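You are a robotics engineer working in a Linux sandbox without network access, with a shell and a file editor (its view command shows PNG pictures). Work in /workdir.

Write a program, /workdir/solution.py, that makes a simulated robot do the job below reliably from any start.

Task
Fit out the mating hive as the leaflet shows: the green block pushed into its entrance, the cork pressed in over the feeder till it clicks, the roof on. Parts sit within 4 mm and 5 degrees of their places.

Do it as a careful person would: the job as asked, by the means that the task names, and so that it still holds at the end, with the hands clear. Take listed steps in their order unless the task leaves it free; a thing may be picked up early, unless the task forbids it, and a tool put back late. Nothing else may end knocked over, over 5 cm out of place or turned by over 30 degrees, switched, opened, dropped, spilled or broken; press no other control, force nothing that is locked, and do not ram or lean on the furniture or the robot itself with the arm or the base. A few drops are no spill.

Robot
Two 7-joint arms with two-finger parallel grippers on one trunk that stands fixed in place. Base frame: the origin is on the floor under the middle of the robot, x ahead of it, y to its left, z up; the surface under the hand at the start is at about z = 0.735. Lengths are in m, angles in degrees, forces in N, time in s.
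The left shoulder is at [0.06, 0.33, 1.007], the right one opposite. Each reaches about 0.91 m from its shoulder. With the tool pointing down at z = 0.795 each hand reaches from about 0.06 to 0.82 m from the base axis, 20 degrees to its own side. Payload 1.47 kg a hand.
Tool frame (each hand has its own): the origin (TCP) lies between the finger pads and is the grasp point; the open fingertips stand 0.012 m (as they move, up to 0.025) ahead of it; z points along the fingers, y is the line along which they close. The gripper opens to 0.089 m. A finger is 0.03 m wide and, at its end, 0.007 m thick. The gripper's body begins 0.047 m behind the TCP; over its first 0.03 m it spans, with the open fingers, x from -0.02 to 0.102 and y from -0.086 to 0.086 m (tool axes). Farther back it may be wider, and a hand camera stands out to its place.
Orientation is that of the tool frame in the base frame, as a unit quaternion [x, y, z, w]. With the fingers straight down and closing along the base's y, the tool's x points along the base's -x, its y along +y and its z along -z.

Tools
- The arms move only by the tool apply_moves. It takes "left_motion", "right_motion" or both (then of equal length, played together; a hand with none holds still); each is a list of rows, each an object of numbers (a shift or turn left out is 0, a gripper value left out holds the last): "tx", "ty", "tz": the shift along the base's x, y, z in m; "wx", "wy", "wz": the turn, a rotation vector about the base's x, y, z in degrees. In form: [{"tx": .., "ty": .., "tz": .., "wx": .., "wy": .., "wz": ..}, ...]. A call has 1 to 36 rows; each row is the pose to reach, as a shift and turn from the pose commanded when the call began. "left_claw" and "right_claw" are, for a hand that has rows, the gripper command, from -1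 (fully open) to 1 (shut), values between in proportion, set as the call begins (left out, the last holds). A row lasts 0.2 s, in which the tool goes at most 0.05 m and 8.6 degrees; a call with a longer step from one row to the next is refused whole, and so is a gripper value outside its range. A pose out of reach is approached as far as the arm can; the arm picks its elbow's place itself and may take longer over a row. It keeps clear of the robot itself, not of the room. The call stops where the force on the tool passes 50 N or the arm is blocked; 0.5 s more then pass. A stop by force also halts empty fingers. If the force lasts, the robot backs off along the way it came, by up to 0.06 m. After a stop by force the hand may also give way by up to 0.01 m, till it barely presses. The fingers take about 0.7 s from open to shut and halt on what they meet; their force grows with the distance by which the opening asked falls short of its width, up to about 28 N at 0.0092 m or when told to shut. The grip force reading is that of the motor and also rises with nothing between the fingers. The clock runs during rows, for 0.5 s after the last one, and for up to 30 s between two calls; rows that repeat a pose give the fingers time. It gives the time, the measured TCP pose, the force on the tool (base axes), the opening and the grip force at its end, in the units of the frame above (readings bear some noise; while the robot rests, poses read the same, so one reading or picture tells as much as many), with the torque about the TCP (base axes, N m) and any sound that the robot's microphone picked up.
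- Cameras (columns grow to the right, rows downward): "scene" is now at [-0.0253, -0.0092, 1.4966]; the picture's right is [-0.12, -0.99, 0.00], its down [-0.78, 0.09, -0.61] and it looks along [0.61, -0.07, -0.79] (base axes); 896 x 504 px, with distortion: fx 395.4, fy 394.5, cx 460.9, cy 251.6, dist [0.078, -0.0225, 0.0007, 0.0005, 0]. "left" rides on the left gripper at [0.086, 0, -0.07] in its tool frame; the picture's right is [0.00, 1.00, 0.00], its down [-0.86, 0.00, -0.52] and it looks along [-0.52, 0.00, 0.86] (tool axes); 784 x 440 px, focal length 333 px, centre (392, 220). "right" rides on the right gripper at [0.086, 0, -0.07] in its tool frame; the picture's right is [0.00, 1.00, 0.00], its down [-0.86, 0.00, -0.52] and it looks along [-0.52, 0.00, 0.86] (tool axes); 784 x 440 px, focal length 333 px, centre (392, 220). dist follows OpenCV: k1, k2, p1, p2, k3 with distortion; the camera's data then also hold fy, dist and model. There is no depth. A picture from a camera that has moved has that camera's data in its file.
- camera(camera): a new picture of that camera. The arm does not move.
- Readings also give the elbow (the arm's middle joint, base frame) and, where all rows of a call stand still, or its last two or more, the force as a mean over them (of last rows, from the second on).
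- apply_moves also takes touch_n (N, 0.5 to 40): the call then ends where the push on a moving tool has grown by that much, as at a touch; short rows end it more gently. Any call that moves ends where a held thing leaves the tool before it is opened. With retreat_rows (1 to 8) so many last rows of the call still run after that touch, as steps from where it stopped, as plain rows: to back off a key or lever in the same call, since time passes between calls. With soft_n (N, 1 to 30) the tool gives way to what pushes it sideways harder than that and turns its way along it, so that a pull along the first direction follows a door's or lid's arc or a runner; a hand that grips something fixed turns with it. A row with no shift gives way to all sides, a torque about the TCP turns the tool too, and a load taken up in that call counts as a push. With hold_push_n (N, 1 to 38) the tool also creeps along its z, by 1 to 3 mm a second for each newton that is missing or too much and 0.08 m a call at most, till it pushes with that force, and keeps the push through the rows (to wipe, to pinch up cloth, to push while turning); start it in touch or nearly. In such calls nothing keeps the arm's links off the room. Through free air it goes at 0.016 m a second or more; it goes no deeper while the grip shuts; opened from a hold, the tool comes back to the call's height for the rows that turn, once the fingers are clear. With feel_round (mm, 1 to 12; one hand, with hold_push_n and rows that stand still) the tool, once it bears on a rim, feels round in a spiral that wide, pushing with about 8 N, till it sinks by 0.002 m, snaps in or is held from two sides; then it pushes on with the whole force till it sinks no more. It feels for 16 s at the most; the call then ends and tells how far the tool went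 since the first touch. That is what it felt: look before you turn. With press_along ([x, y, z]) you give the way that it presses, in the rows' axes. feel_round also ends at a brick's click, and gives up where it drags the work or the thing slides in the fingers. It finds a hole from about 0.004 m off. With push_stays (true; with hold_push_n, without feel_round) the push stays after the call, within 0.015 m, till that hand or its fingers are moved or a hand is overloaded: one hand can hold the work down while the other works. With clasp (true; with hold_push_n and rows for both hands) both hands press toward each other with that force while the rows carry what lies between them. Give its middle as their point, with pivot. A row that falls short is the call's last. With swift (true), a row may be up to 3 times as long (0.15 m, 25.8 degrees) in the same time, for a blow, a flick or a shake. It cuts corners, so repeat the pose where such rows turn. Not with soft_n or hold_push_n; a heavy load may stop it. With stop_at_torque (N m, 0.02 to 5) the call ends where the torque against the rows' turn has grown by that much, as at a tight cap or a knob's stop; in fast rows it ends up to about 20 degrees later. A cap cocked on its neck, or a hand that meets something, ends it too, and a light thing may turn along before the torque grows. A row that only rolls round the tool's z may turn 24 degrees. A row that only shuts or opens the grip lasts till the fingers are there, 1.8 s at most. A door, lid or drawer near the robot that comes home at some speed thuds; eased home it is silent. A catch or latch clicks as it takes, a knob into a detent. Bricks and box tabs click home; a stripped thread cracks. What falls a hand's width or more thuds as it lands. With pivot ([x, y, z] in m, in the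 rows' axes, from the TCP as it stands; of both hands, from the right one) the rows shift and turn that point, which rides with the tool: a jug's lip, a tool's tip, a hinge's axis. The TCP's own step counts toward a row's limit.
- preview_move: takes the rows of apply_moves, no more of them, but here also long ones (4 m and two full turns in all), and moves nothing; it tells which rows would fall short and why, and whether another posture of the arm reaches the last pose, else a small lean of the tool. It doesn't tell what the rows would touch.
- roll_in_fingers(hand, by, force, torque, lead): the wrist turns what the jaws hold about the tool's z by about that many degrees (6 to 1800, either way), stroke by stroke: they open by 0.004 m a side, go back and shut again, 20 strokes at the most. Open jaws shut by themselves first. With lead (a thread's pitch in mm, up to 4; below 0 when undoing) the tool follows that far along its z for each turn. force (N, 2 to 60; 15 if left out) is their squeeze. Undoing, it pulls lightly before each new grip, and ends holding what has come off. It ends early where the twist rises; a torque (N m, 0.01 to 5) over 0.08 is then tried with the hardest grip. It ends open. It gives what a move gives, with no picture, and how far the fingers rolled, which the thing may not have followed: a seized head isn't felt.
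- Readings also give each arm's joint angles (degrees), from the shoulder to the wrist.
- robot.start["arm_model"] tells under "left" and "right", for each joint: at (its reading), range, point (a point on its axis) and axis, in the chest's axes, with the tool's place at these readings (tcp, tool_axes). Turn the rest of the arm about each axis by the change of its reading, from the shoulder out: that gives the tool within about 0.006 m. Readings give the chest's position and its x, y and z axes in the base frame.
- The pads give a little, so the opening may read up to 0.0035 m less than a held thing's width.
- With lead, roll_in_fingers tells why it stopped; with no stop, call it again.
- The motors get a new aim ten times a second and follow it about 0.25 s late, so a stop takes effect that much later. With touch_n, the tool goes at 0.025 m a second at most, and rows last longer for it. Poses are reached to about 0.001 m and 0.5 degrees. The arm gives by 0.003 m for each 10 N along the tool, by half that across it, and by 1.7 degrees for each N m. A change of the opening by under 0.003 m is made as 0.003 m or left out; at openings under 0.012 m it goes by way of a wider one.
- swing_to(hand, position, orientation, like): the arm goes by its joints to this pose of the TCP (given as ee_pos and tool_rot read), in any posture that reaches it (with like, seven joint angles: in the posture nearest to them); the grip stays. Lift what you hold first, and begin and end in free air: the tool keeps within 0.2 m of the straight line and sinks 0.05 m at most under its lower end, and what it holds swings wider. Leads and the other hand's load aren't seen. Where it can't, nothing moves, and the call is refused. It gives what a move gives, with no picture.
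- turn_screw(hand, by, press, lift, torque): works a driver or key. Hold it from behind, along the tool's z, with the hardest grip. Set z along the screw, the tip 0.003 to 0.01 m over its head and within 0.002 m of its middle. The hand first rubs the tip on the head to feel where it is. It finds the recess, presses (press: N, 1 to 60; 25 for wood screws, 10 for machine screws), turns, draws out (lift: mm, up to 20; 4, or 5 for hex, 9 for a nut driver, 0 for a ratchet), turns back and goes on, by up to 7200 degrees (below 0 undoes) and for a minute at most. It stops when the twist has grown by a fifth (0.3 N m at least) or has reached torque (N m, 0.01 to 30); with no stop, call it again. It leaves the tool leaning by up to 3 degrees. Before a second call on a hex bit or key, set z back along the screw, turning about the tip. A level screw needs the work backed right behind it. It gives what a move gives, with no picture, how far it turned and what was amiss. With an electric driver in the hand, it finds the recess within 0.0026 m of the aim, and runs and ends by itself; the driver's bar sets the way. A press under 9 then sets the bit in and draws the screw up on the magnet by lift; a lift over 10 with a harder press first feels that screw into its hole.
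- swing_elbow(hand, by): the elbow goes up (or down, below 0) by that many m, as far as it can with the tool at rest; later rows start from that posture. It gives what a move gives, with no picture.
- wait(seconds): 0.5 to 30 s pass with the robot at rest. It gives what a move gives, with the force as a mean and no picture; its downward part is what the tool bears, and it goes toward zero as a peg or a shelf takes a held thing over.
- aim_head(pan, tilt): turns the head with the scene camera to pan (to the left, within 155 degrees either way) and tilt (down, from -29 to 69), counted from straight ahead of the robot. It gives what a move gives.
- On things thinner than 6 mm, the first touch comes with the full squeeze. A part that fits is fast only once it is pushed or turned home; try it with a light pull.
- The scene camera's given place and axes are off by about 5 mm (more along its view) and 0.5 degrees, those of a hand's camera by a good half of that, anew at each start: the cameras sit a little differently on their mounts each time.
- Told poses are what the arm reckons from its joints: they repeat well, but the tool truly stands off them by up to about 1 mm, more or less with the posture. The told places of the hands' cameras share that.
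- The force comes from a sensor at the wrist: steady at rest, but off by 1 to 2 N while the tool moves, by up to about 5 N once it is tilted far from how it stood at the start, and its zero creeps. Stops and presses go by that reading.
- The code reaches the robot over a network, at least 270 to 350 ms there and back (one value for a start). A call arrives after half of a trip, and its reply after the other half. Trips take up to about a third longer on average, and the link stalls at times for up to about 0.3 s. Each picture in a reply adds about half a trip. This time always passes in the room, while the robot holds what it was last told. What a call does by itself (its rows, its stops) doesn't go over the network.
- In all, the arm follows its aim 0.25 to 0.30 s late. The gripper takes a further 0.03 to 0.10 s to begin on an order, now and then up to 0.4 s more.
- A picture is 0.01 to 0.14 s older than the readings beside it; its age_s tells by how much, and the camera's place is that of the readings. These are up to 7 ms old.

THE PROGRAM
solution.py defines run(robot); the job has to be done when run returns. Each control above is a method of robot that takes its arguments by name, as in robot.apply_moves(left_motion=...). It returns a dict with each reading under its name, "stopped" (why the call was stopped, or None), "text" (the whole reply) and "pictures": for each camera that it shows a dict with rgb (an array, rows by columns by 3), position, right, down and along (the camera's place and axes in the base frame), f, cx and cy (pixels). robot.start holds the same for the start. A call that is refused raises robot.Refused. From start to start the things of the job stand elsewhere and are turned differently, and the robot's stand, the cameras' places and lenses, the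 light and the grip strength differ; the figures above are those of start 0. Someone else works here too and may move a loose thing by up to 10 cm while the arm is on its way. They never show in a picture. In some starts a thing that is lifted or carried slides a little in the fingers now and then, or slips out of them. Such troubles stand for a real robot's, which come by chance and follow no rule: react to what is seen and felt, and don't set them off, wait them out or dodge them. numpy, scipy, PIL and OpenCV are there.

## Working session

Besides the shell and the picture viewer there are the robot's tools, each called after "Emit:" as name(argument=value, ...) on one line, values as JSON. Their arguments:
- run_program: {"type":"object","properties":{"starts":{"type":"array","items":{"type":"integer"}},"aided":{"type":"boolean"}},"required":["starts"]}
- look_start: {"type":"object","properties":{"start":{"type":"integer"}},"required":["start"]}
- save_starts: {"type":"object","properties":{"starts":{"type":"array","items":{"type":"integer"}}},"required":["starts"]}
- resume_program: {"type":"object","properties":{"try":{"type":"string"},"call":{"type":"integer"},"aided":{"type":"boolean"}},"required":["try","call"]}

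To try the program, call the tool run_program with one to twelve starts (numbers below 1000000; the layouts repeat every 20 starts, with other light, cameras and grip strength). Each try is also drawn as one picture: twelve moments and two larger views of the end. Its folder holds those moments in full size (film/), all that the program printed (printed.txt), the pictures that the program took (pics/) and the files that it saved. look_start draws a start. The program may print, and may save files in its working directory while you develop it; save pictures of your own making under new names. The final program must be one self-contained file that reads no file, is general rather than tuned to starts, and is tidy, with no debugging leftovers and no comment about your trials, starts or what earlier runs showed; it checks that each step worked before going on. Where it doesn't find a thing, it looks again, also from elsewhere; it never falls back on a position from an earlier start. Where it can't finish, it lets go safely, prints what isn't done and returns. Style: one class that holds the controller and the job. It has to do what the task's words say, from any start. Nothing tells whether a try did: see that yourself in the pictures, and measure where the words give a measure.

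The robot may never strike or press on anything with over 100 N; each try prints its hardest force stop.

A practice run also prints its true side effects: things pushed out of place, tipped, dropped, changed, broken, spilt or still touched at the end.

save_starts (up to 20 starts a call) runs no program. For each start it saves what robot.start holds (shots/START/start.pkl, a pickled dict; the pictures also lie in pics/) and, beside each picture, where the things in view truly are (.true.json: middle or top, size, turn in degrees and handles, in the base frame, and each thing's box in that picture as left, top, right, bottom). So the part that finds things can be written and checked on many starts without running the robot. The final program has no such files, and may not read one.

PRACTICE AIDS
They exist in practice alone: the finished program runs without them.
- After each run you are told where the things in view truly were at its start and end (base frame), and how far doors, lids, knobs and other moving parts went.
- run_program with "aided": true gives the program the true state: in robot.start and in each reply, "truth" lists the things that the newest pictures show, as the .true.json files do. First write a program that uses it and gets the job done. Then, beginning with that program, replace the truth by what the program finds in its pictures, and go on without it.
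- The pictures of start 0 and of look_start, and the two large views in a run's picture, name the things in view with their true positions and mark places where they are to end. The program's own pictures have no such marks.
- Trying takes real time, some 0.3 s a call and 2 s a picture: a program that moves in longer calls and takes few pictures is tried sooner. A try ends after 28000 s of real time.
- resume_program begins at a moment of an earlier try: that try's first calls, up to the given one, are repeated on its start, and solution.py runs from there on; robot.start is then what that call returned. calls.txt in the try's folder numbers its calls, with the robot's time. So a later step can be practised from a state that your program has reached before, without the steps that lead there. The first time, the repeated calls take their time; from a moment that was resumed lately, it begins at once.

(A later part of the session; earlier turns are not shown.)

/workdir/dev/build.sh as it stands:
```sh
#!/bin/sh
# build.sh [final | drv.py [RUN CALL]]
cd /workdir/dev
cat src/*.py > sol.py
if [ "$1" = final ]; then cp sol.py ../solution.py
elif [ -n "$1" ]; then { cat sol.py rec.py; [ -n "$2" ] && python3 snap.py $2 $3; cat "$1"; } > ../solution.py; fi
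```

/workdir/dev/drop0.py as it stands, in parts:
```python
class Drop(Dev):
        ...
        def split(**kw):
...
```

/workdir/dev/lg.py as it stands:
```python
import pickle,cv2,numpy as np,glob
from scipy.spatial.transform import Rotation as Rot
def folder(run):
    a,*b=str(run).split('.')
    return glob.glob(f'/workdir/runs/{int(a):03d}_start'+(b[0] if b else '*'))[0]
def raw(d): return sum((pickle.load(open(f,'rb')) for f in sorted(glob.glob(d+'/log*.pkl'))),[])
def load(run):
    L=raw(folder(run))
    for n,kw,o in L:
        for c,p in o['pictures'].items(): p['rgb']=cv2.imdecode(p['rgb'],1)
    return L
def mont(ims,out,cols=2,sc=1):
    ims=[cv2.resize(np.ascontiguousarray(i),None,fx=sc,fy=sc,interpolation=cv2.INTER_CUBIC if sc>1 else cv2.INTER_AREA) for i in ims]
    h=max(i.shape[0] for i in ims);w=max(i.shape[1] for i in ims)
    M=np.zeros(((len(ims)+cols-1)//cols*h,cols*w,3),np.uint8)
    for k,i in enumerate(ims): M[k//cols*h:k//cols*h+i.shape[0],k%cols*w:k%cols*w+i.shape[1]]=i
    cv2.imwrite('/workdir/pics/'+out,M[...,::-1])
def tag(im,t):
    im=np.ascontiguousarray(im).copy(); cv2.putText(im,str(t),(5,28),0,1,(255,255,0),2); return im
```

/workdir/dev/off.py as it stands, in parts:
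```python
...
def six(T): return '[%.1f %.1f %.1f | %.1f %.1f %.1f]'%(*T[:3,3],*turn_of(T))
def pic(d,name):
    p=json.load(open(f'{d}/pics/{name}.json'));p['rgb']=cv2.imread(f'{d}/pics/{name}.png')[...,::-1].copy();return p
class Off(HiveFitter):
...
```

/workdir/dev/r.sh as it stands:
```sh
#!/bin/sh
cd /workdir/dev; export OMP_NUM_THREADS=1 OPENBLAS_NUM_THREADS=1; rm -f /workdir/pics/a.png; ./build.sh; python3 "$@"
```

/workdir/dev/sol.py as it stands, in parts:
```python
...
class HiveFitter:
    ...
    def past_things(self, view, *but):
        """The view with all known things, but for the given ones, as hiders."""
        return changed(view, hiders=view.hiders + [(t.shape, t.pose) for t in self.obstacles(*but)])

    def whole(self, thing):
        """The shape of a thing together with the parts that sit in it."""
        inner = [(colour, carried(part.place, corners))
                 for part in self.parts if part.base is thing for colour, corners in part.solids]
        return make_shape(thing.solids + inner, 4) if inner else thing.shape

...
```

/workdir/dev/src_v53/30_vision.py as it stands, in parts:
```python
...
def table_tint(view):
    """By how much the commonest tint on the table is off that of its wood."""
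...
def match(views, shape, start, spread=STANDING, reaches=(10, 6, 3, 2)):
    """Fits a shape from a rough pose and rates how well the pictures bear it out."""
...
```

Emit:
run_program(starts=[174,175,177,178,179,180,181,182,183,184,185,186])

```text
start 174: the program ran to its end; ended at 552 s after 223 calls; force stops 0; side effects: none; picture: runs/055_start174/film.png
truly, at the start (base frame, m): hive box middle [0.514, -0.186, 0.798], turned 80.0 degrees; wax frame middle [0.53, 0.244, 0.801], turned -90.0 degrees; wax frame middle [0.53, 0.202, 0.801], turned -90.0 degrees; wax frame middle [0.53, 0.16, 0.801], turned -90.0 degrees; wax frame middle [0.53, 0.118, 0.801], turned -90.0 degrees; queen excluder middle [0.53, 0.072, 0.796], turned -90.0 degrees; feeder tub middle [0.36, 0.267, 0.786], turned -119.0 degrees; entrance block middle [0.407, 0.129, 0.746], turned -56.0 degrees; crown board middle [0.325, -0.178, 0.747], turned -92.0 degrees; hive roof middle [0.597, -0.549, 0.776], turned -169.0 degrees; cork middle [0.588, 0.003, 0.747], turned 171.0 degrees; hive leaflet middle [0.757, -0.101, 0.868], turned -93.0 degrees
truly, at the end (base frame, m): hive box middle [0.513, -0.187, 0.798], turned 66.0 degrees; entrance block middle [0.545, -0.24, 0.758], turned 66.0 degrees; crown board middle [0.495, -0.179, 0.865], turned 66.0 degrees; hive roof middle [0.493, -0.178, 0.888], turned -114.0 degrees; cork middle [0.527, -0.109, 0.865], turned 171.0 degrees

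start 175: the program ran to its end; ended at 507 s after 214 calls; force stops 0; side effects: none; picture: runs/055_start175/film.png
truly, at the start (base frame, m): hive box middle [0.541, -0.203, 0.798], turned 89.0 degrees; wax frame middle [0.53, 0.144, 0.801], turned -90.0 degrees; wax frame middle [0.53, 0.102, 0.801], turned -90.0 degrees; wax frame middle [0.53, 0.06, 0.801], turned -90.0 degrees; wax frame middle [0.53, 0.018, 0.801], turned -90.0 degrees; queen excluder middle [0.53, -0.028, 0.796], turned -90.0 degrees; feeder tub middle [0.324, 0.189, 0.786], turned 36.0 degrees; entrance block middle [0.324, -0.056, 0.746], turned 74.0 degrees; crown board middle [0.333, -0.222, 0.747], turned 100.0 degrees; hive roof middle [0.419, -0.492, 0.776], turned -8.0 degrees; cork middle [0.412, 0.021, 0.747], turned -171.0 degrees; hive leaflet middle [0.793, -0.258, 0.868], turned -94.0 degrees
truly, at the end (base frame, m): hive box middle [0.541, -0.204, 0.798], turned 74.0 degrees; wax frame middle [0.527, -0.18, 0.803], turned -106.0 degrees; wax frame middle [0.518, -0.213, 0.803], turned -106.0 degrees; wax frame middle [0.509, -0.245, 0.803], turned -106.0 degrees; wax frame middle [0.5, -0.278, 0.803], turned -106.0 degrees; queen excluder middle [0.535, -0.156, 0.798], turned -106.0 degrees; feeder tub middle [0.544, -0.124, 0.798], turned 74.0 degrees; entrance block middle [0.581, -0.252, 0.758], turned 74.0 degrees; crown board middle [0.523, -0.198, 0.865], turned 74.0 degrees; hive roof middle [0.523, -0.198, 0.888], turned 74.0 degrees

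start 177: the program ran to its end; ended at 918 s after 349 calls; force stops 0; side effects: none; picture: runs/055_start177/film.png
truly, at the start (base frame, m): hive box middle [0.484, -0.295, 0.798], turned -81.0 degrees; wax frame middle [0.48, 0.144, 0.801], turned -90.0 degrees; wax frame middle [0.48, 0.102, 0.801], turned -90.0 degrees; wax frame middle [0.48, 0.06, 0.801], turned -90.0 degrees; wax frame middle [0.48, 0.018, 0.801], turned -90.0 degrees; queen excluder middle [0.48, -0.028, 0.796], turned -90.0 degrees; feeder tub middle [0.305, 0.141, 0.786], turned -172.0 degrees; entrance block middle [0.334, -0.076, 0.746], turned 158.0 degrees; crown board middle [0.282, -0.282, 0.747], turned -101.0 degrees; hive roof middle [0.402, -0.638, 0.776], turned 4.0 degrees; cork middle [0.259, 0.036, 0.747], turned 109.0 degrees; hive leaflet middle [0.72, -0.338, 0.868], turned -95.0 degrees
truly, at the end (base frame, m): hive box middle [0.488, -0.294, 0.798], turned -80.0 degrees; entrance block middle [0.432, -0.269, 0.758], turned -80.0 degrees; hive roof middle [0.508, -0.292, 0.888], turned -80.0 degrees; cork middle [0.521, -0.367, 0.865], turned 87.0 degrees
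Trying again: the fingers missed the block.
Trying again: the block slipped out of the fingers.
Trying again: the excluder slipped out of the fingers.
Trying again: the frame 3 slipped out of the fingers.
Trying again: the cork slipped out of the fingers.

start 178: the program ran to its end; ended at 526 s after 214 calls; force stops 0; side effects: none; picture: runs/055_start178/film.png
truly, at the start (base frame, m): hive box middle [0.46, -0.132, 0.798], turned -89.0 degrees; wax frame middle [0.48, 0.194, 0.801], turned -90.0 degrees; wax frame middle [0.48, 0.152, 0.801], turned -90.0 degrees; wax frame middle [0.48, 0.11, 0.801], turned -90.0 degrees; wax frame middle [0.48, 0.068, 0.801], turned -90.0 degrees; queen excluder middle [0.48, 0.022, 0.796], turned -90.0 degrees; feeder tub middle [0.268, 0.187, 0.786], turned -138.0 degrees; entrance block middle [0.528, 0.275, 0.746], turned 138.0 degrees; crown board middle [0.268, -0.184, 0.747], turned -91.0 degrees; hive roof middle [0.453, -0.491, 0.776], turned 41.0 degrees; cork middle [0.344, 0.022, 0.747], turned 95.0 degrees; hive leaflet middle [0.735, -0.282, 0.868], turned -89.0 degrees
truly, at the end (base frame, m): hive box middle [0.461, -0.131, 0.798], turned -89.0 degrees; feeder tub middle [0.483, -0.208, 0.798], turned 91.0 degrees; entrance block middle [0.41, -0.096, 0.758], turned -89.0 degrees; crown board middle [0.481, -0.13, 0.865], turned -89.0 degrees; hive roof middle [0.481, -0.13, 0.888], turned -89.0 degrees; cork middle [0.482, -0.207, 0.865], turned 16.0 degrees

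start 179: the program ran to its end; ended at 697 s after 271 calls; force stops 0; side effects: none; picture: runs/055_start179/film.png
truly, at the start (base frame, m): hive box middle [0.534, -0.173, 0.798], turned -84.0 degrees; wax frame middle [0.53, 0.244, 0.801], turned -90.0 degrees; wax frame middle [0.53, 0.202, 0.801], turned -90.0 degrees; wax frame middle [0.53, 0.16, 0.801], turned -90.0 degrees; wax frame middle [0.53, 0.118, 0.801], turned -90.0 degrees; queen excluder middle [0.53, 0.072, 0.796], turned -90.0 degrees; feeder tub middle [0.365, 0.217, 0.786], turned -21.0 degrees; entrance block middle [0.344, 0.081, 0.746], turned -12.0 degrees; crown board middle [0.324, -0.139, 0.747], turned -93.0 degrees; hive roof middle [0.43, -0.434, 0.776], turned -19.0 degrees; cork middle [0.618, -0.014, 0.747], turned 90.0 degrees
truly, at the end (base frame, m): hive box middle [0.535, -0.168, 0.798], turned -84.0 degrees; entrance block middle [0.48, -0.139, 0.758], turned -84.0 degrees; crown board middle [0.554, -0.167, 0.865], turned -84.0 degrees; hive roof middle [0.555, -0.165, 0.888], turned -84.0 degrees; cork middle [0.562, -0.244, 0.865], turned 119.0 degrees
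Trying again: the excluder slipped out of the fingers.
Trying again: the feeder slipped out of the fingers.

start 180: the program ran to its end; ended at 546 s after 225 calls; force stops 0; side effects: none; picture: runs/055_start180/film.png
truly, at the start (base frame, m): hive box middle [0.609, -0.225, 0.798], turned -85.0 degrees; wax frame middle [0.63, 0.144, 0.801], turned -90.0 degrees; wax frame middle [0.63, 0.102, 0.801], turned -90.0 degrees; wax frame middle [0.63, 0.06, 0.801], turned -90.0 degrees; wax frame middle [0.63, 0.018, 0.801], turned -90.0 degrees; queen excluder middle [0.63, -0.028, 0.796], turned -90.0 degrees; feeder tub middle [0.418, 0.251, 0.786], turned -99.0 degrees; entrance block middle [0.578, 0.287, 0.746], turned 90.0 degrees; crown board middle [0.42, -0.288, 0.747], turned -85.0 degrees; hive roof middle [0.623, -0.528, 0.776], turned 73.0 degrees; cork middle [0.374, -0.068, 0.747], turned 85.0 degrees
truly, at the end (base frame, m): hive box middle [0.609, -0.224, 0.798], turned -85.0 degrees; wax frame middle [0.623, -0.14, 0.803], turned -86.0 degrees; wax frame middle [0.625, -0.175, 0.803], turned -85.0 degrees; entrance block middle [0.555, -0.194, 0.758], turned -85.0 degrees; crown board middle [0.629, -0.223, 0.865], turned -85.0 degrees; hive roof middle [0.629, -0.222, 0.888], turned -86.0 degrees

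start 181: the program ran to its end; ended at 561 s after 229 calls; force stops 0; side effects: none; picture: runs/055_start181/film.png
truly, at the start (base frame, m): hive box middle [0.518, -0.163, 0.798], turned -97.0 degrees; wax frame middle [0.53, 0.244, 0.801], turned -90.0 degrees; wax frame middle [0.53, 0.202, 0.801], turned -90.0 degrees; wax frame middle [0.53, 0.16, 0.801], turned -90.0 degrees; wax frame middle [0.53, 0.118, 0.801], turned -90.0 degrees; queen excluder middle [0.53, 0.072, 0.796], turned -90.0 degrees; feeder tub middle [0.375, 0.103, 0.786], turned -157.0 degrees; entrance block middle [0.565, 0.006, 0.746], turned -20.0 degrees; crown board middle [0.332, -0.162, 0.747], turned -95.0 degrees; hive roof middle [0.484, -0.431, 0.776], turned 0.0 degrees; cork middle [0.45, 0.001, 0.747], turned 114.0 degrees; hive leaflet middle [0.742, -0.068, 0.868], turned -90.0 degrees
truly, at the end (base frame, m): hive box middle [0.5, -0.211, 0.798], turned -97.0 degrees; wax frame middle [0.53, -0.131, 0.803], turned -97.0 degrees; wax frame middle [0.526, -0.165, 0.803], turned -97.0 degrees; wax frame middle [0.521, -0.199, 0.803], turned -97.0 degrees; wax frame middle [0.517, -0.232, 0.803], turned -97.0 degrees; queen excluder middle [0.515, -0.258, 0.798], turned -98.0 degrees; feeder tub middle [0.51, -0.291, 0.798], turned 83.0 degrees; entrance block middle [0.454, -0.17, 0.758], turned -97.0 degrees; crown board middle [0.519, -0.214, 0.865], turned -97.0 degrees; hive roof middle [0.519, -0.213, 0.888], turned -97.0 degrees; cork middle [0.51, -0.291, 0.865], turned 74.0 degrees

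start 182: the program ran to its end; ended at 690 s after 278 calls; force stops 0; side effects: none; picture: runs/055_start182/film.png
truly, at the start (base frame, m): hive box middle [0.568, -0.154, 0.798], turned 98.0 degrees; wax frame middle [0.58, 0.294, 0.801], turned -90.0 degrees; wax frame middle [0.58, 0.252, 0.801], turned -90.0 degrees; wax frame middle [0.58, 0.21, 0.801], turned -90.0 degrees; wax frame middle [0.58, 0.168, 0.801], turned -90.0 degrees; queen excluder middle [0.58, 0.122, 0.796], turned -90.0 degrees; feeder tub middle [0.368, 0.252, 0.786], turned -90.0 degrees; entrance block middle [0.356, 0.132, 0.746], turned -27.0 degrees; crown board middle [0.365, -0.084, 0.747], turned -92.0 degrees; hive roof middle [0.49, -0.459, 0.776], turned 17.0 degrees; cork middle [0.625, 0.034, 0.747], turned -79.0 degrees
truly, at the end (base frame, m): hive box middle [0.566, -0.155, 0.798], turned 97.0 degrees; crown board middle [0.546, -0.157, 0.865], turned 98.0 degrees; hive roof middle [0.547, -0.158, 0.888], turned 97.0 degrees; cork middle [0.536, -0.081, 0.865], turned 175.0 degrees
Trying again: the frame 1 slipped out of the fingers.

start 183: the program ran to its end; ended at 596 s after 238 calls; force stops 0; side effects: none; picture: runs/055_start183/film.png
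truly, at the start (base frame, m): hive box middle [0.582, -0.171, 0.798], turned -83.0 degrees; wax frame middle [0.58, 0.194, 0.801], turned -90.0 degrees; wax frame middle [0.58, 0.152, 0.801], turned -90.0 degrees; wax frame middle [0.58, 0.11, 0.801], turned -90.0 degrees; wax frame middle [0.58, 0.068, 0.801], turned -90.0 degrees; queen excluder middle [0.58, 0.022, 0.796], turned -90.0 degrees; feeder tub middle [0.468, 0.241, 0.786], turned 167.0 degrees; entrance block middle [0.39, 0.087, 0.746], turned -145.0 degrees; crown board middle [0.393, -0.124, 0.747], turned -83.0 degrees; hive roof middle [0.508, -0.503, 0.776], turned -148.0 degrees; cork middle [0.686, 0.141, 0.747], turned 53.0 degrees; hive leaflet middle [0.804, -0.226, 0.868], turned -92.0 degrees
truly, at the end (base frame, m): hive box middle [0.582, -0.17, 0.798], turned -84.0 degrees; entrance block middle [0.527, -0.142, 0.758], turned -84.0 degrees; crown board middle [0.602, -0.169, 0.865], turned -84.0 degrees; hive roof middle [0.6, -0.167, 0.888], turned 96.0 degrees; cork middle [0.611, -0.245, 0.865], turned -41.0 degrees

start 184: the program ran to its end; ended at 706 s after 282 calls; force stops 0; side effects: none; picture: runs/055_start184/film.png
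truly, at the start (base frame, m): hive box middle [0.578, -0.254, 0.798], turned -99.0 degrees; wax frame middle [0.58, 0.144, 0.801], turned -90.0 degrees; wax frame middle [0.58, 0.102, 0.801], turned -90.0 degrees; wax frame middle [0.58, 0.06, 0.801], turned -90.0 degrees; wax frame middle [0.58, 0.018, 0.801], turned -90.0 degrees; queen excluder middle [0.58, -0.028, 0.796], turned -90.0 degrees; feeder tub middle [0.416, 0.128, 0.786], turned 85.0 degrees; entrance block middle [0.588, 0.249, 0.746], turned 63.0 degrees; crown board middle [0.382, -0.272, 0.747], turned -93.0 degrees; hive roof middle [0.573, -0.568, 0.776], turned -162.0 degrees; cork middle [0.352, -0.081, 0.747], turned -178.0 degrees
truly, at the end (base frame, m): hive box middle [0.579, -0.253, 0.798], turned -99.0 degrees; wax frame middle [0.611, -0.173, 0.803], turned -98.0 degrees; entrance block middle [0.533, -0.211, 0.758], turned -99.0 degrees; crown board middle [0.599, -0.256, 0.865], turned -99.0 degrees; hive roof middle [0.598, -0.256, 0.888], turned 81.0 degrees; cork middle [0.587, -0.332, 0.865], turned 84.0 degrees
Trying again: the frame 3 slipped out of the fingers.

start 185: the program ran to its end; ended at 578 s after 238 calls; force stops 0; side effects: none; picture: runs/055_start185/film.png
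truly, at the start (base frame, m): hive box middle [0.438, -0.157, 0.798], turned -92.0 degrees; wax frame middle [0.48, 0.244, 0.801], turned -90.0 degrees; wax frame middle [0.48, 0.202, 0.801], turned -90.0 degrees; wax frame middle [0.48, 0.16, 0.801], turned -90.0 degrees; wax frame middle [0.48, 0.118, 0.801], turned -90.0 degrees; queen excluder middle [0.48, 0.072, 0.796], turned -90.0 degrees; feeder tub middle [0.273, 0.12, 0.786], turned 111.0 degrees; entrance block middle [0.377, 0.031, 0.746], turned 115.0 degrees; crown board middle [0.257, -0.184, 0.747], turned -89.0 degrees; hive roof middle [0.46, -0.529, 0.776], turned -4.0 degrees; cork middle [0.573, -0.048, 0.747], turned 161.0 degrees
truly, at the end (base frame, m): hive box middle [0.436, -0.158, 0.798], turned -92.0 degrees; entrance block middle [0.386, -0.121, 0.758], turned -92.0 degrees; crown board middle [0.456, -0.159, 0.865], turned -92.0 degrees; hive roof middle [0.456, -0.158, 0.888], turned -92.0 degrees; cork middle [0.454, -0.236, 0.865], turned -128.0 degrees

start 186: the program ran to its end; ended at 1037 s after 408 calls; force stops 0; side effects: none; picture: runs/055_start186/film.png
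truly, at the start (base frame, m): hive box middle [0.476, -0.322, 0.798], turned -76.0 degrees; wax frame middle [0.48, 0.094, 0.801], turned -90.0 degrees; wax frame middle [0.48, 0.052, 0.801], turned -90.0 degrees; wax frame middle [0.48, 0.01, 0.801], turned -90.0 degrees; wax frame middle [0.48, -0.032, 0.801], turned -90.0 degrees; queen excluder middle [0.48, -0.078, 0.796], turned -90.0 degrees; feeder tub middle [0.353, 0.215, 0.786], turned -171.0 degrees; entrance block middle [0.35, -0.082, 0.746], turned -176.0 degrees; crown board middle [0.273, -0.274, 0.747], turned -84.0 degrees; hive roof middle [0.531, -0.655, 0.776], turned -108.0 degrees; cork middle [0.371, 0.006, 0.747], turned 129.0 degrees; bee fondant tin middle [0.76, 0.32, 0.775], turned -90.0 degrees; hive leaflet middle [0.732, -0.211, 0.868], turned -92.0 degrees
truly, at the end (base frame, m): hive box middle [0.471, -0.375, 0.798], turned -77.0 degrees; entrance block middle [0.413, -0.352, 0.758], turned -77.0 degrees; crown board middle [0.491, -0.37, 0.865], turned -77.0 degrees; hive roof middle [0.492, -0.371, 0.888], turned 103.0 degrees
Trying again: the excluder slipped out of the fingers.
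Trying again: the board isn't where it was.
Trying again: the hive isn't where it was.
Trying again: the cork isn't where it was.
Trying again: the cork isn't where it was.
Trying again: the cork isn't where it was.
Trying again: the hive isn't where it was.
Trying again: the hive isn't where it was.
```

View /workdir/runs/055_start186/film.png

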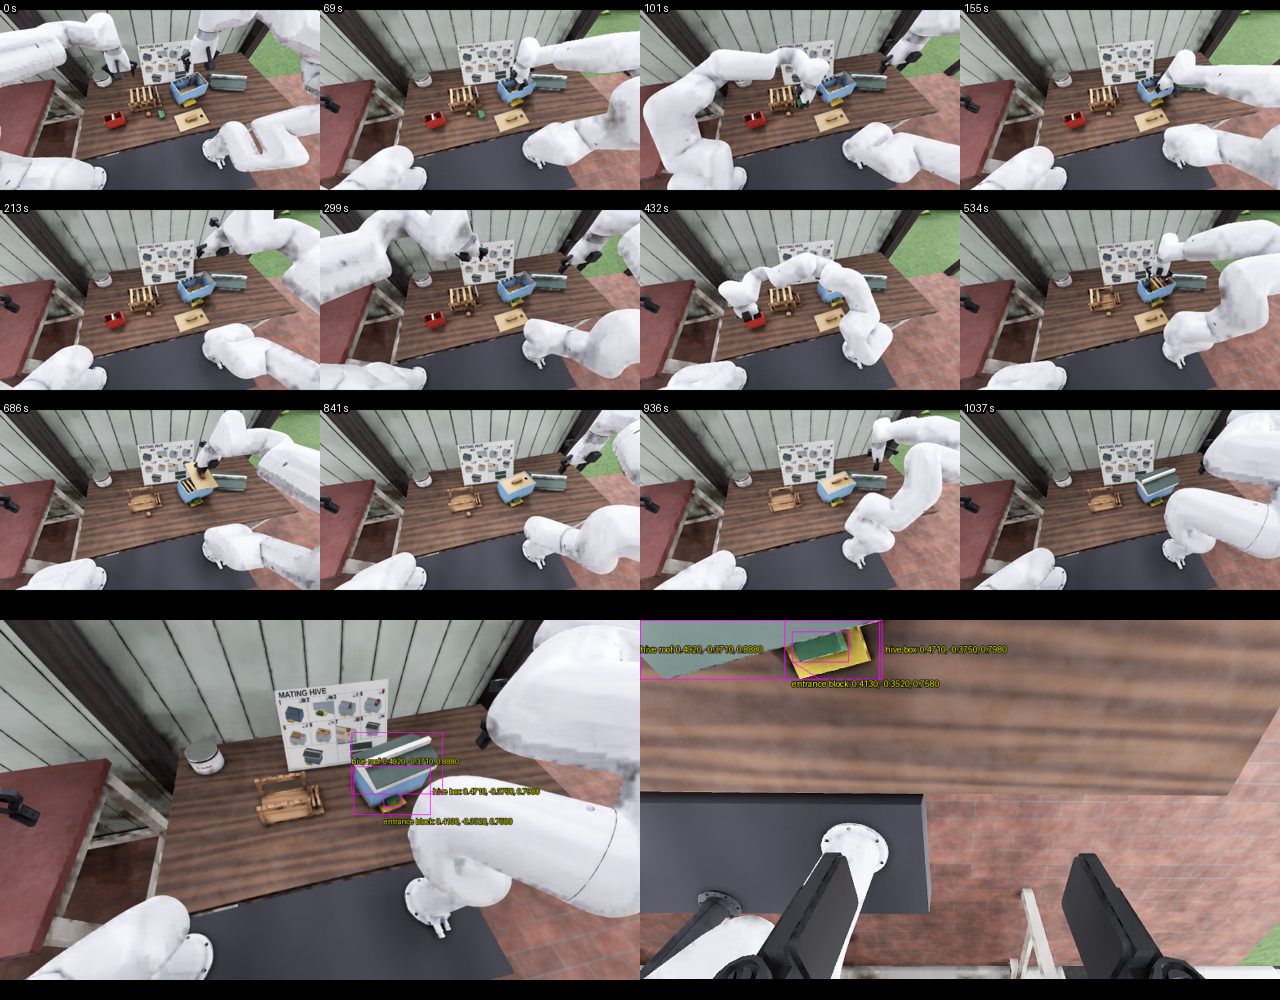

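```bash
cd /workdir/dev; cat off.py; ls ../runs/055_start186/pics/*.png | sed 's/.*\///; s/.png//' | tr '\n' ' '
```

```text
"""offline rebuild of a final-build try from its pictures"""
import json,glob,os
from sol import *
import sol
np.set_printoptions(suppress=True,linewidth=170,precision=1)
def six(T): return '[%.1f %.1f %.1f | %.1f %.1f %.1f]'%(*T[:3,3],*turn_of(T))
def pic(d,name):
    p=json.load(open(f'{d}/pics/{name}.json'));p['rgb']=cv2.imread(f'{d}/pics/{name}.png')[...,::-1].copy();return p
class Off(HiveFitter):
    def __init__(s,d):
        s.d=d;s.names=[os.path.basename(f)[:-4] for f in sorted(glob.glob(d+'/pics/*.png'))]
        s.things=make_things();s.parts=[t for t in s.things.values() if t.seats]
        s.hive,s.rack,s.leaflet=(s.things[n] for n in('hive','rack','leaflet'))
        s.hands=[Record(side=a,out=o,offset=np.zeros(3),mount=np.eye(4),holds=None,doubts=False,told=np.zeros(3),opening=OPEN) for a,o in(('left',1),('right',-1))]
        s.balances={c:colour_balance(pic(d,'000_'+c)) for c in('scene','left','right')}
        s.snags=[];V={}
        for h in s.hands:
            V[h.side]=[s.v(n) for n in [n for n in s.names if h.side in n][:3]];s.calibrate(h,V[h.side])
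        s.first=V['left']+V['right']
        for t in s.things.values():
            if t is not s.leaflet and not t.base: s.locate(t,s.first)
        s.locate_leaflet([s.v('000_scene')]+s.first);s.chart_ground(s.first)
    def v(s,n):
        if isinstance(n,int): n=[x for x in s.names if int(x[:3])==n][0]
        return s.view_of(n[4:],pic(s.d,n))
000_left 000_right 000_scene 007_scene 009_left 012_left 016_right 018_right 021_right 023_right 028_left 036_left 051_right 059_right 062_right 074_right 077_right 085_scene 087_left 089_left 093_right 095_right 098_right 100_right 102_right 106_right 108_right 110_right 114_left 116_left 118_left 121_left 123_left 126_right 128_right 132_right 134_right 136_right 140_right 142_right 144_right 147_right 153_right 163_right 165_right 172_right 182_right 184_right 190_right 194_right 201_right 203_right 210_right 213_right 221_right 223_right 229_right 232_right 240_right 242_right 248_right 252_right 259_right 261_right 263_right 265_right 269_scene 271_left 273_left 276_right 278_right 280_right 287_right 291_right 294_scene 296_left 298_left 301_right 309_right 313_right 316_right 320_right 323_scene 325_left 327_left 330_right 332_right 334_right 336_right 339_right 344_scene 346_left 348_left 351_right 353_right 355_right 357_right 360_right 365_scene 367_left 369_left 372_right 374_right 376_right 378_right 380_right 387_right 395_right 398_right 400_right 408_right 411_right 418_right 421_scene 424_left 426_left 430_right 433_scene 436_left 438_left 442_right 450_right 
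```

```bash
cd /workdir/dev && cat > mm.py <<'E'
import sys,glob,cv2
from lg import mont,tag
d=glob.glob(f'/workdir/runs/{sys.argv[1]}')[0]
ims=[tag(cv2.imread(glob.glob(f'{d}/pics/{int(n):03d}_*.png')[0])[...,::-1],n) for n in sys.argv[2].split(',')]
mont(ims,'mm.png',int(sys.argv[3]),float(sys.argv[4]))
E
./r.sh mm.py 055_start186 259,261,263,265,280,287,291,309,313,316,320,334,339,355,360,376,380,387,408,411,418,430,442,450 4 0.55
```

```text
(no output)
```

View /workdir/pics/mm.png

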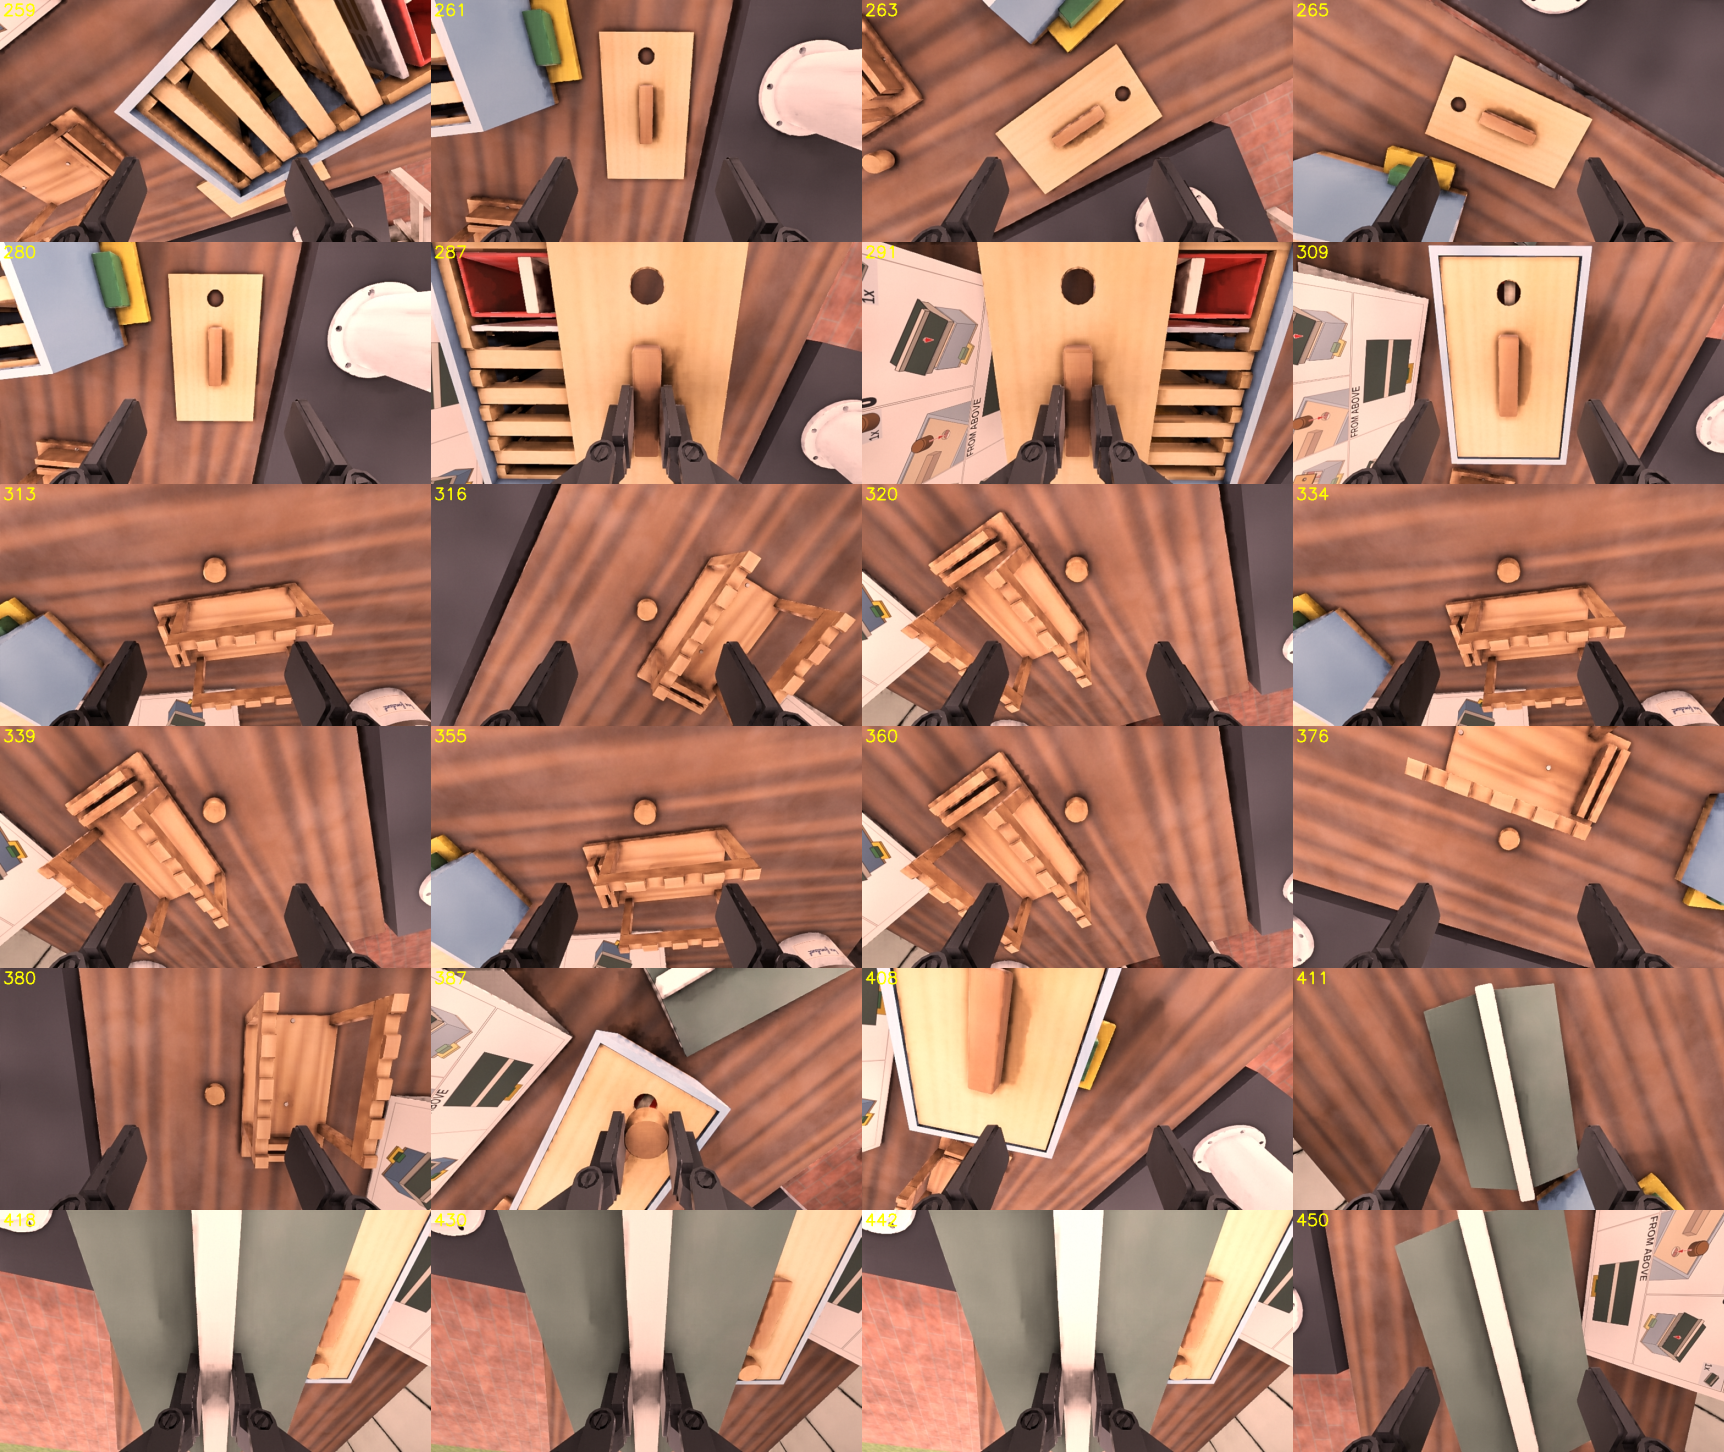

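```bash
cd /workdir/dev && sed -n 1,125p src/30_vision.py; grep -n "def colour_match" -A32 src/30_vision.py; grep -n "^def match(" -A22 src/30_vision.py
```

```text
# ---------------------------------------------------------------- vision

# How far a pose may be off, along and about x, y and z.
STANDING = (30, 30, 0.5, 0.08, 0.08, 10)
FLAT = (30, 30, 0.01, 0.01, 0.01, 0.01)
SEATED = (1, 1, 1, 0.5, 0.5, 0.7)
BESIDE = (5, 5, 1, 0.5, 0.5, 2)
ANYHOW = (8, 8, 8, 8, 8, 8)


def tint_of(rgb):
    """Red over green and blue over green, both made independent of the exposure, the lightness, and the glare."""
    level = np.log((np.clip(rgb, 0, 255) + 12) / (275 - np.clip(rgb, 0, 255)))
    light = level.mean(-1, keepdims=True)
    glare = np.clip((rgb.max(-1, keepdims=True) - 215) / 40, 0, 1) ** 2
    return np.concatenate([(level[..., ::2] - level[..., 1:2]) * np.exp(-light / 4), light, glare], -1)


def likeness(tint, colour):
    """From 0 to 1: how well a tint suits a colour, given by name or by index. Glare makes a tint vaguer."""
    index = list(COLOURS).index(colour) if isinstance(colour, str) else colour
    spread = COLOUR_SPREADS[index] * (1 + 1.5 * tint[..., 3:])
    distance = np.sum(((tint[..., :3] - COLOUR_MEANS[index]) / spread) ** 2, -1)
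    return 1 / (1 + (distance / 6) ** 3)


def make_view(picture, gains, tint_error):
    """A picture as a pinhole view. `hiders` lists the (shape, pose) pairs that may stand in the way."""
    where = np.eye(4)
    axes = np.column_stack([picture["right"], picture["down"], picture["along"]])
    where[:3, :3], where[:3, 3] = Rotation.from_matrix(axes).as_matrix(), 1000 * np.array(picture["position"])
    focal = np.array([picture["f"], picture.get("fy", picture["f"])])
    centre = np.array([picture["cx"], picture["cy"]]) - 0.5
    rgb = np.asarray(picture["rgb"], float)
    rgb = np.float32(rgb * gains ** (1 - (rgb / 255) ** 6))
    if picture.get("dist") is not None:
        lens = np.array([[focal[0], 0, centre[0]], [0, focal[1], centre[1]], [0, 0, 1]])
        rgb = cv2.undistort(rgb, lens, np.array(picture["dist"], float))
    return Record(told=where, pose=where, focal=focal, centre=centre, rgb=cv2.GaussianBlur(rgb, (0, 0), 0.6),
                  size=np.array(rgb.shape[1::-1]), cast=tint_error, hiders=[])


def project(view, points):
    return points[..., :2] / np.maximum(points[..., 2:], 1) * view.focal + view.centre


def rays_through(view, pixels):
    return np.column_stack([(pixels - view.centre) / view.focal, np.ones(len(pixels))])


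def on_level(view, pixels, height):
    """Where the rays through these pixels come down to a height."""
    rays = rays_through(view, pixels) @ view.pose[:3, :3].T
    return view.pose[:3, 3] + rays * (height - view.pose[2, 3]) / np.minimum(rays[:, 2:], -1e-3)


def inside(view, pixels, border=0):
    return np.all((pixels >= border) & (pixels <= view.size - 1 - border), axis=-1)


def sample(view, pixels):
    return cv2.remap(view.rgb, pixels.astype(np.float32), None, cv2.INTER_CUBIC, borderMode=cv2.BORDER_REPLICATE)


def pixel_grid(low, high, step):
    return np.stack(np.meshgrid(*[np.arange(a, b + step / 2, step) for a, b in zip(low, high)]), -1)


def table_tint(view):
    """By how much the commonest tint on the table is off that of its wood."""
    pixels = pixel_grid((0, 0), view.size - 1, 4)
    off = tint_of(sample(view, pixels))[..., :3].reshape(-1, 3) - COLOURS["table"][0]
    spots = on_level(view, pixels.reshape(-1, 2), TABLE)
    off = off[np.all(np.abs(spots[:, :2] - (480, -150)) < (220, 550), axis=1)]
    off = off[np.abs(off[:, 2]) <= max(1.1, np.quantile(np.abs(off[:, 2]), 0.5))]
    commonest = max(off[::len(off) // 60 + 1], key=lambda one: np.all(np.abs(off - one) < (0.1, 0.08, 0.5), 1).sum())
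    return np.r_[np.median(off[np.all(np.abs(off - commonest) < (0.2, 0.16, 1), axis=1)], axis=0), 0]


def colour_balance(picture):
    """The gains that take a camera's colour cast away, and the error of tint that remains."""
    gains, error = np.ones(3), np.zeros(4)
    for _ in range(4):
        gains *= np.exp(0.8 * (error[:2].sum() / 3 - np.array([error[0], 0, error[1]])))
        error = table_tint(make_view(picture, gains, error))
    return gains, error


def known_scene(view, pixels):
    """Depth and colour of the nearest of the view's hiders at each pixel; beyond them lies the table."""
    rays, to_camera = rays_through(view, pixels), inv(view.pose)
    depths, colours = np.full(len(pixels), np.inf), np.full(len(pixels), list(COLOURS).index("table"))
    for shape, where in view.hiders:
        depth, face = cast(shape, to_camera @ where, rays)
        nearer = depth < depths
        depths[nearer], colours[nearer] = depth[nearer], shape.colours[face[nearer]]
    return depths, colours


def depth_of(view, pixels):
    return known_scene(view, pixels)[0]


def expected_edges(view, shape, in_camera):
    """The edge points of a shape that should show plainly, with the faces on their two sides."""
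    points = carried(in_camera, shape.points)
    index = np.flatnonzero((points[:, 2] > 20) & inside(view, project(view, points), 5))
    pixels, depth = project(view, points[index]), points[index, 2]
    along = unit(project(view, points[index] + 0.1 * shape.tangents[index] @ in_camera[:3, :3].T) - pixels)
    across = along[:, ::-1] * (-1, 1)
    hits = [cast(shape, in_camera, rays_through(view, pixels + step * across)) for step in (-1.5, -0.03, 0.03, 1.5)]
    faces = np.array([face for _, face in hits])
    colours, normals = np.where(faces < 0, -1, shape.colours[faces]), shape.normals[faces]
    same = (colours[1:] == colours[:-1]) & ((faces[1:] < 0) | (np.sum(normals[1:] * normals[:-1], -1) > 0.6))
    upward = normals @ (view.pose @ in_camera)[2, :3]
    lighter = upward[3] - upward[0]
    plain = (same[0] & same[2] & (faces[1] != faces[2]) & (np.minimum(hits[1][0], hits[2][0]) > depth - 1)
             & ((colours[0] != colours[3]) | (np.abs(lighter) > 0.5)))
    for step in (-3, 3):
        plain[plain] = depth_of(view, (pixels + step * across)[plain]) > depth[plain] - 2
    return Record(points=shape.points[index[plain]], pixels=pixels[plain], along=along[plain],
                  across=across[plain], colours=colours[[0, 3]][:, plain], lighter=lighter[plain])


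def find_edges(view, shape, in_camera, reach):
204:def colour_match(view, shape, where):
205-    """How well the picture has the shape's colours where it should show (0 to 1), and how much of it shows."""
206-    in_camera = inv(view.pose) @ where
207-    corners = np.clip(project(view, carried(in_camera, shape.corners)), -view.size / 2, 1.5 * view.size)
208-    pixels = pixel_grid(corners.min(0), corners.max(0), max(np.ptp(corners, axis=0).max() / 45, 0.5)).reshape(-1, 2)
209-    depth, face = cast(shape, in_camera, rays_through(view, pixels))
210-    shows = (face >= 0) & inside(view, pixels) & (depth < depth_of(view, pixels) + 1)
211-    if shows.sum() < 10:
212-        return 0.0, 0.0
213-    tint = tint_of(sample(view, pixels[None, shows]))[0] - view.cast
214-    return likeness(tint, shape.colours[face[shows]]).mean(), shows.sum() / np.sum(face >= 0)
215-
216-
217-def patches(view, colour):
218-    """Middles of the patches of a colour that known things don't account for, the largest first."""
219-    pixels = pixel_grid((0, 0), view.size - 2, 2)
220-    mask = likeness(tint_of(sample(view, pixels)) - view.cast, colour) > 0.5
221-    known = np.zeros(mask.shape, np.uint8)
222-    known[mask] = np.isfinite(depth_of(view, pixels[mask]))
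223-    mask = (mask & (cv2.dilate(known, np.ones((3, 3))) == 0)).astype(np.uint8)
224-    mask = cv2.morphologyEx(mask, cv2.MORPH_OPEN, np.ones((2, 2)))
225-    _, _, stats, middles = cv2.connectedComponentsWithStats(cv2.morphologyEx(mask, cv2.MORPH_CLOSE, np.ones((5, 5))))
226-    areas = 4 * stats[1:, cv2.CC_STAT_AREA]
227-    return [(2 * middles[1 + k], areas[k]) for k in np.argsort(-areas)]
228-
229-
230-def distinct(poses, distance, angle):
231-    """Those of the poses that aren't near an earlier one."""
232-    chosen = []
233-    for where in poses:
234-        if not any(near(where, other, distance, angle) for other in chosen):
235-            chosen.append(where)
236-            yield where
277:def match(views, shape, start, spread=STANDING, reaches=(10, 6, 3, 2)):
278-    """Fits a shape from a rough pose and rates how well the pictures bear it out."""
279-    chain = levelled(shape, start, spread)
280-    found = adjust(chain[:1], [(view, shape, [inv(view.pose)] + chain) for view in views], reaches)
281-    count, expected = np.sum([(f.count, f.expected) for f in found], axis=0)
282-    colours, shown = np.transpose([colour_match(view, shape, chained(chain)) for view in views])
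283-    return Record(pose=chained(chain), count=count, expected=expected, share=count / max(expected, 1),
284-                  colour=colours @ shown / (shown.sum() + 1e-9), shown=shown.max())
285-
286-
287-def vagueness(view, shape, where, spread):
288-    """How uncertain a fit of the shape in this view would be in its worst direction."""
289-    chain = [inv(view.pose)] + levelled(shape, where, spread)
290-    slopes = edge_errors(chain[1:2], view, chain, expected_edges(view, shape, chained(chain)))[1]
291-    return np.sqrt(np.diag(inv(slopes.T @ slopes + np.diag(chain[1].spread ** -2.0))).max())
292-
293-
294-def best_of(results):
295-    return max(filter(None, results), key=lambda r: r.share * r.colour * r.shown ** 0.3, default=None)
296-
297-
298-def right_way_round(views, shape, result):
299-    """A match, or the one half a turn from it where the pictures speak clearly for that."""
```

```bash
cd /workdir/dev && grep -n "^COLOURS" -B1 -A22 src/20_shapes.py; sed -n 125,160p src/30_vision.py; cat > x.py <<'E'
from off import *
J=Off('/workdir/runs/055_start186')
print({k:(np.round(g,2).tolist(),np.round(e,2).tolist()) for k,(g,e) in J.balances.items()})
def rep(n,t):
    v=J.v(n);sh=J.whole(t);r=match([J.past_things(v,t)],sh,t.pose,reaches=(6,3,2,2))
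    print(n,t.name,'share %.2f colour %.2f count %d'%(r.share,r.colour,r.count),six(inv(t.pose)@r.pose), np.round(table_tint(v),2).tolist())
b=J.things['board'];c=J.things['cork']
for n in(261,263,265,280): rep(n,b)
for t in J.parts:
    if t.name.startswith(('frame','excl')): t.base=None;t.pose=None
for n in(313,316,320,376,380): rep(n,c)
mont_=[J.v(n).rgb.clip(0,255).astype(np.uint8) for n in(0,)]
from lg import mont
mont([pic(J.d,'000_right')['rgb'],J.v('000_right').rgb.clip(0,255).astype(np.uint8),pic(J.d,'000_left')['rgb'],J.v(16).rgb.clip(0,255).astype(np.uint8),J.v(261).rgb.clip(0,255).astype(np.uint8),J.v(313).rgb.clip(0,255).astype(np.uint8)],'mm.png',3,0.6)
E
./r.sh x.py
```

```text
3-# Mean and spread of each colour's tint: red over green, blue over green and lightness (see tint_of).
4:COLOURS = {
5-    "blue": ((-0.47, 0.54, 0.0), (0.11, 0.13, 1.3)),
6-    "red": ((1.9, -0.14, -1.0), (0.42, 0.14, 0.9)),
7-    "green": ((-0.93, -0.54, -0.7), (0.17, 0.14, 0.9)),
8-    "yellow": ((0.28, -1.39, -0.1), (0.09, 0.2, 0.9)),
9-    "felt": ((-0.33, -0.01, -0.5), (0.07, 0.06, 0.45)),
10-    "pine": ((0.32, -0.48, 0.4), (0.08, 0.08, 1.1)),
11-    "ply": ((0.29, -0.44, -0.4), (0.07, 0.08, 1.0)),
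12-    "beech": ((0.5, -0.43, -0.3), (0.07, 0.08, 1.0)),
13-    "cork": ((0.49, -0.48, 0.1), (0.07, 0.07, 0.8)),
14-    "wax": ((0.58, -1.3, -1.0), (0.12, 0.3, 0.8)),
15-    "steel": ((-0.06, 0.15, 0.2), (0.11, 0.14, 1.4)),
16-    "white": ((-0.04, 0.04, 0.7), (0.1, 0.1, 0.9)),
17-    "black": ((-0.05, 0.12, -1.5), (0.1, 0.1, 0.5)),
18-    "hole": ((0.3, -0.15, -1.7), (0.3, 0.18, 0.55)),
19-    "table": ((0.34, -0.15, -0.8), (0.08, 0.06, 0.45)),
20-}
21-COLOUR_MEANS, COLOUR_SPREADS = np.transpose(list(COLOURS.values()), (1, 0, 2))
22-
23-TABLE = 735
24-# The hive's x runs toward the feeder's bay, and the entrance is in the wall at -y.
25-RIM, LEDGE, FLOOR = 126, 118, 12
26-ENTRANCE_X, RAILS_X, FEEDER_X, HOLE_X = -35, 45, 76.5, 77
def find_edges(view, shape, in_camera, reach):
    """Looks up to `reach` pixels across each expected edge for a step between the right colours."""
    edges = expected_edges(view, shape, in_camera)
    edges.strength = np.zeros(len(edges.pixels))
    if not len(edges.pixels):
        return edges
    steps = np.arange(-reach - 2.5, reach + 2.6, 0.5)
    line = edges.pixels[:, None] + steps[:, None] * edges.across[:, None]
    rgb = np.mean([sample(view, line + k * edges.along[:, None]) for k in (-1.5, -0.5, 0.5, 1.5)], axis=0)
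    tint = tint_of(rgb) - view.cast
    before, after, steps = tint[:, :-8], tint[:, 8:], steps[4:-4]
    slope = norm(rgb[:, 5:-3] - rgb[:, 3:-5] + (rgb[:, 6:-2] - rgb[:, 2:-6]) / 2, axis=2) / 2
    first, second = edges.colours[:, :, None]
    suits = (np.where(first < 0, 1 - 0.7 * likeness(before, second), likeness(before, first))
             * np.where(second < 0, 1 - 0.7 * likeness(after, first), likeness(after, second))
             * ((first != second) | ((after - before)[..., 2] * edges.lighter[:, None] > 0)))
    peak = np.pad((slope[:, 1:-1] >= slope[:, 2:]) & (slope[:, 1:-1] > slope[:, :-2]), ((0, 0), (1, 1)))
    strength = peak * np.clip((slope - 3) / (slope + 12), 0, 1) * suits ** 0.4
    best = np.clip((strength * np.exp(-0.4 * (steps / reach) ** 2)).argmax(1), 1, len(steps) - 2)
    rows = np.arange(len(best))
    left, top, right = (slope[rows, best + k] for k in (-1, 0, 1))
    offset = steps[best] + 0.25 * np.clip((left - right) / (left - 2 * top + right - 1e-9), -1, 1)
    edges.pixels = edges.pixels + offset[:, None] * edges.across
    edges.strength = strength[rows, best]
    return edges


def unknown(start, spread):
    """A pose to be fitted; `spread` tells how far it may shift along and turn about its own axes."""
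    return Record(start=start, pose=start, spread=np.array(spread, float))


def chained(links):
    matrix = np.eye(4)
    for link in links:
        matrix = matrix @ getattr(link, "pose", link)
{'scene': ([0.91, 1.02, 1.07], [-0.01, -0.0, 0.06, 0.0]), 'left': ([0.95, 1.01, 1.05], [-0.01, -0.0, 0.31, 0.0]), 'right': ([0.78, 1.06, 1.21], [-0.03, -0.0, 0.42, 0.0])}
261 board share 0.86 colour 0.20 count 280 [1.7 1.5 0.7 | -0.0 0.0 0.2] [-0.05, 0.01, 0.34, 0.0]
263 board share 0.84 colour 0.21 count 294 [1.8 1.5 0.7 | -0.0 0.0 0.2] [-0.03, -0.0, 0.53, 0.0]
265 board share 0.80 colour 0.26 count 279 [1.5 1.6 0.5 | 0.0 0.0 0.2] [-0.04, 0.01, 0.54, 0.0]
280 board share 0.76 colour 0.70 count 249 [1.9 1.5 1.0 | -0.0 0.0 0.2] [-0.04, 0.01, 0.52, 0.0]
313 cork share 0.59 colour 0.21 count 50 [0.8 -1.6 0.0 | 0.0 -0.0 -0.9] [-0.03, 0.01, 0.57, 0.0]
316 cork share 0.41 colour 0.15 count 34 [1.1 -1.3 0.0 | 0.0 -0.0 -0.2] [-0.03, 0.0, 0.54, 0.0]
320 cork share 0.59 colour 0.14 count 50 [0.6 -1.7 0.0 | 0.0 0.0 -0.7] [-0.02, 0.01, 0.59, 0.0]
376 cork share 0.40 colour 0.15 count 34 [0.7 -1.4 0.0 | 0.0 0.0 1.0] [-0.02, 0.01, 0.65, 0.0]
380 cork share 0.71 colour 0.71 count 53 [1.1 -1.2 -0.0 | -0.0 0.0 2.9] [-0.04, 0.0, 0.43, 0.0]
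```

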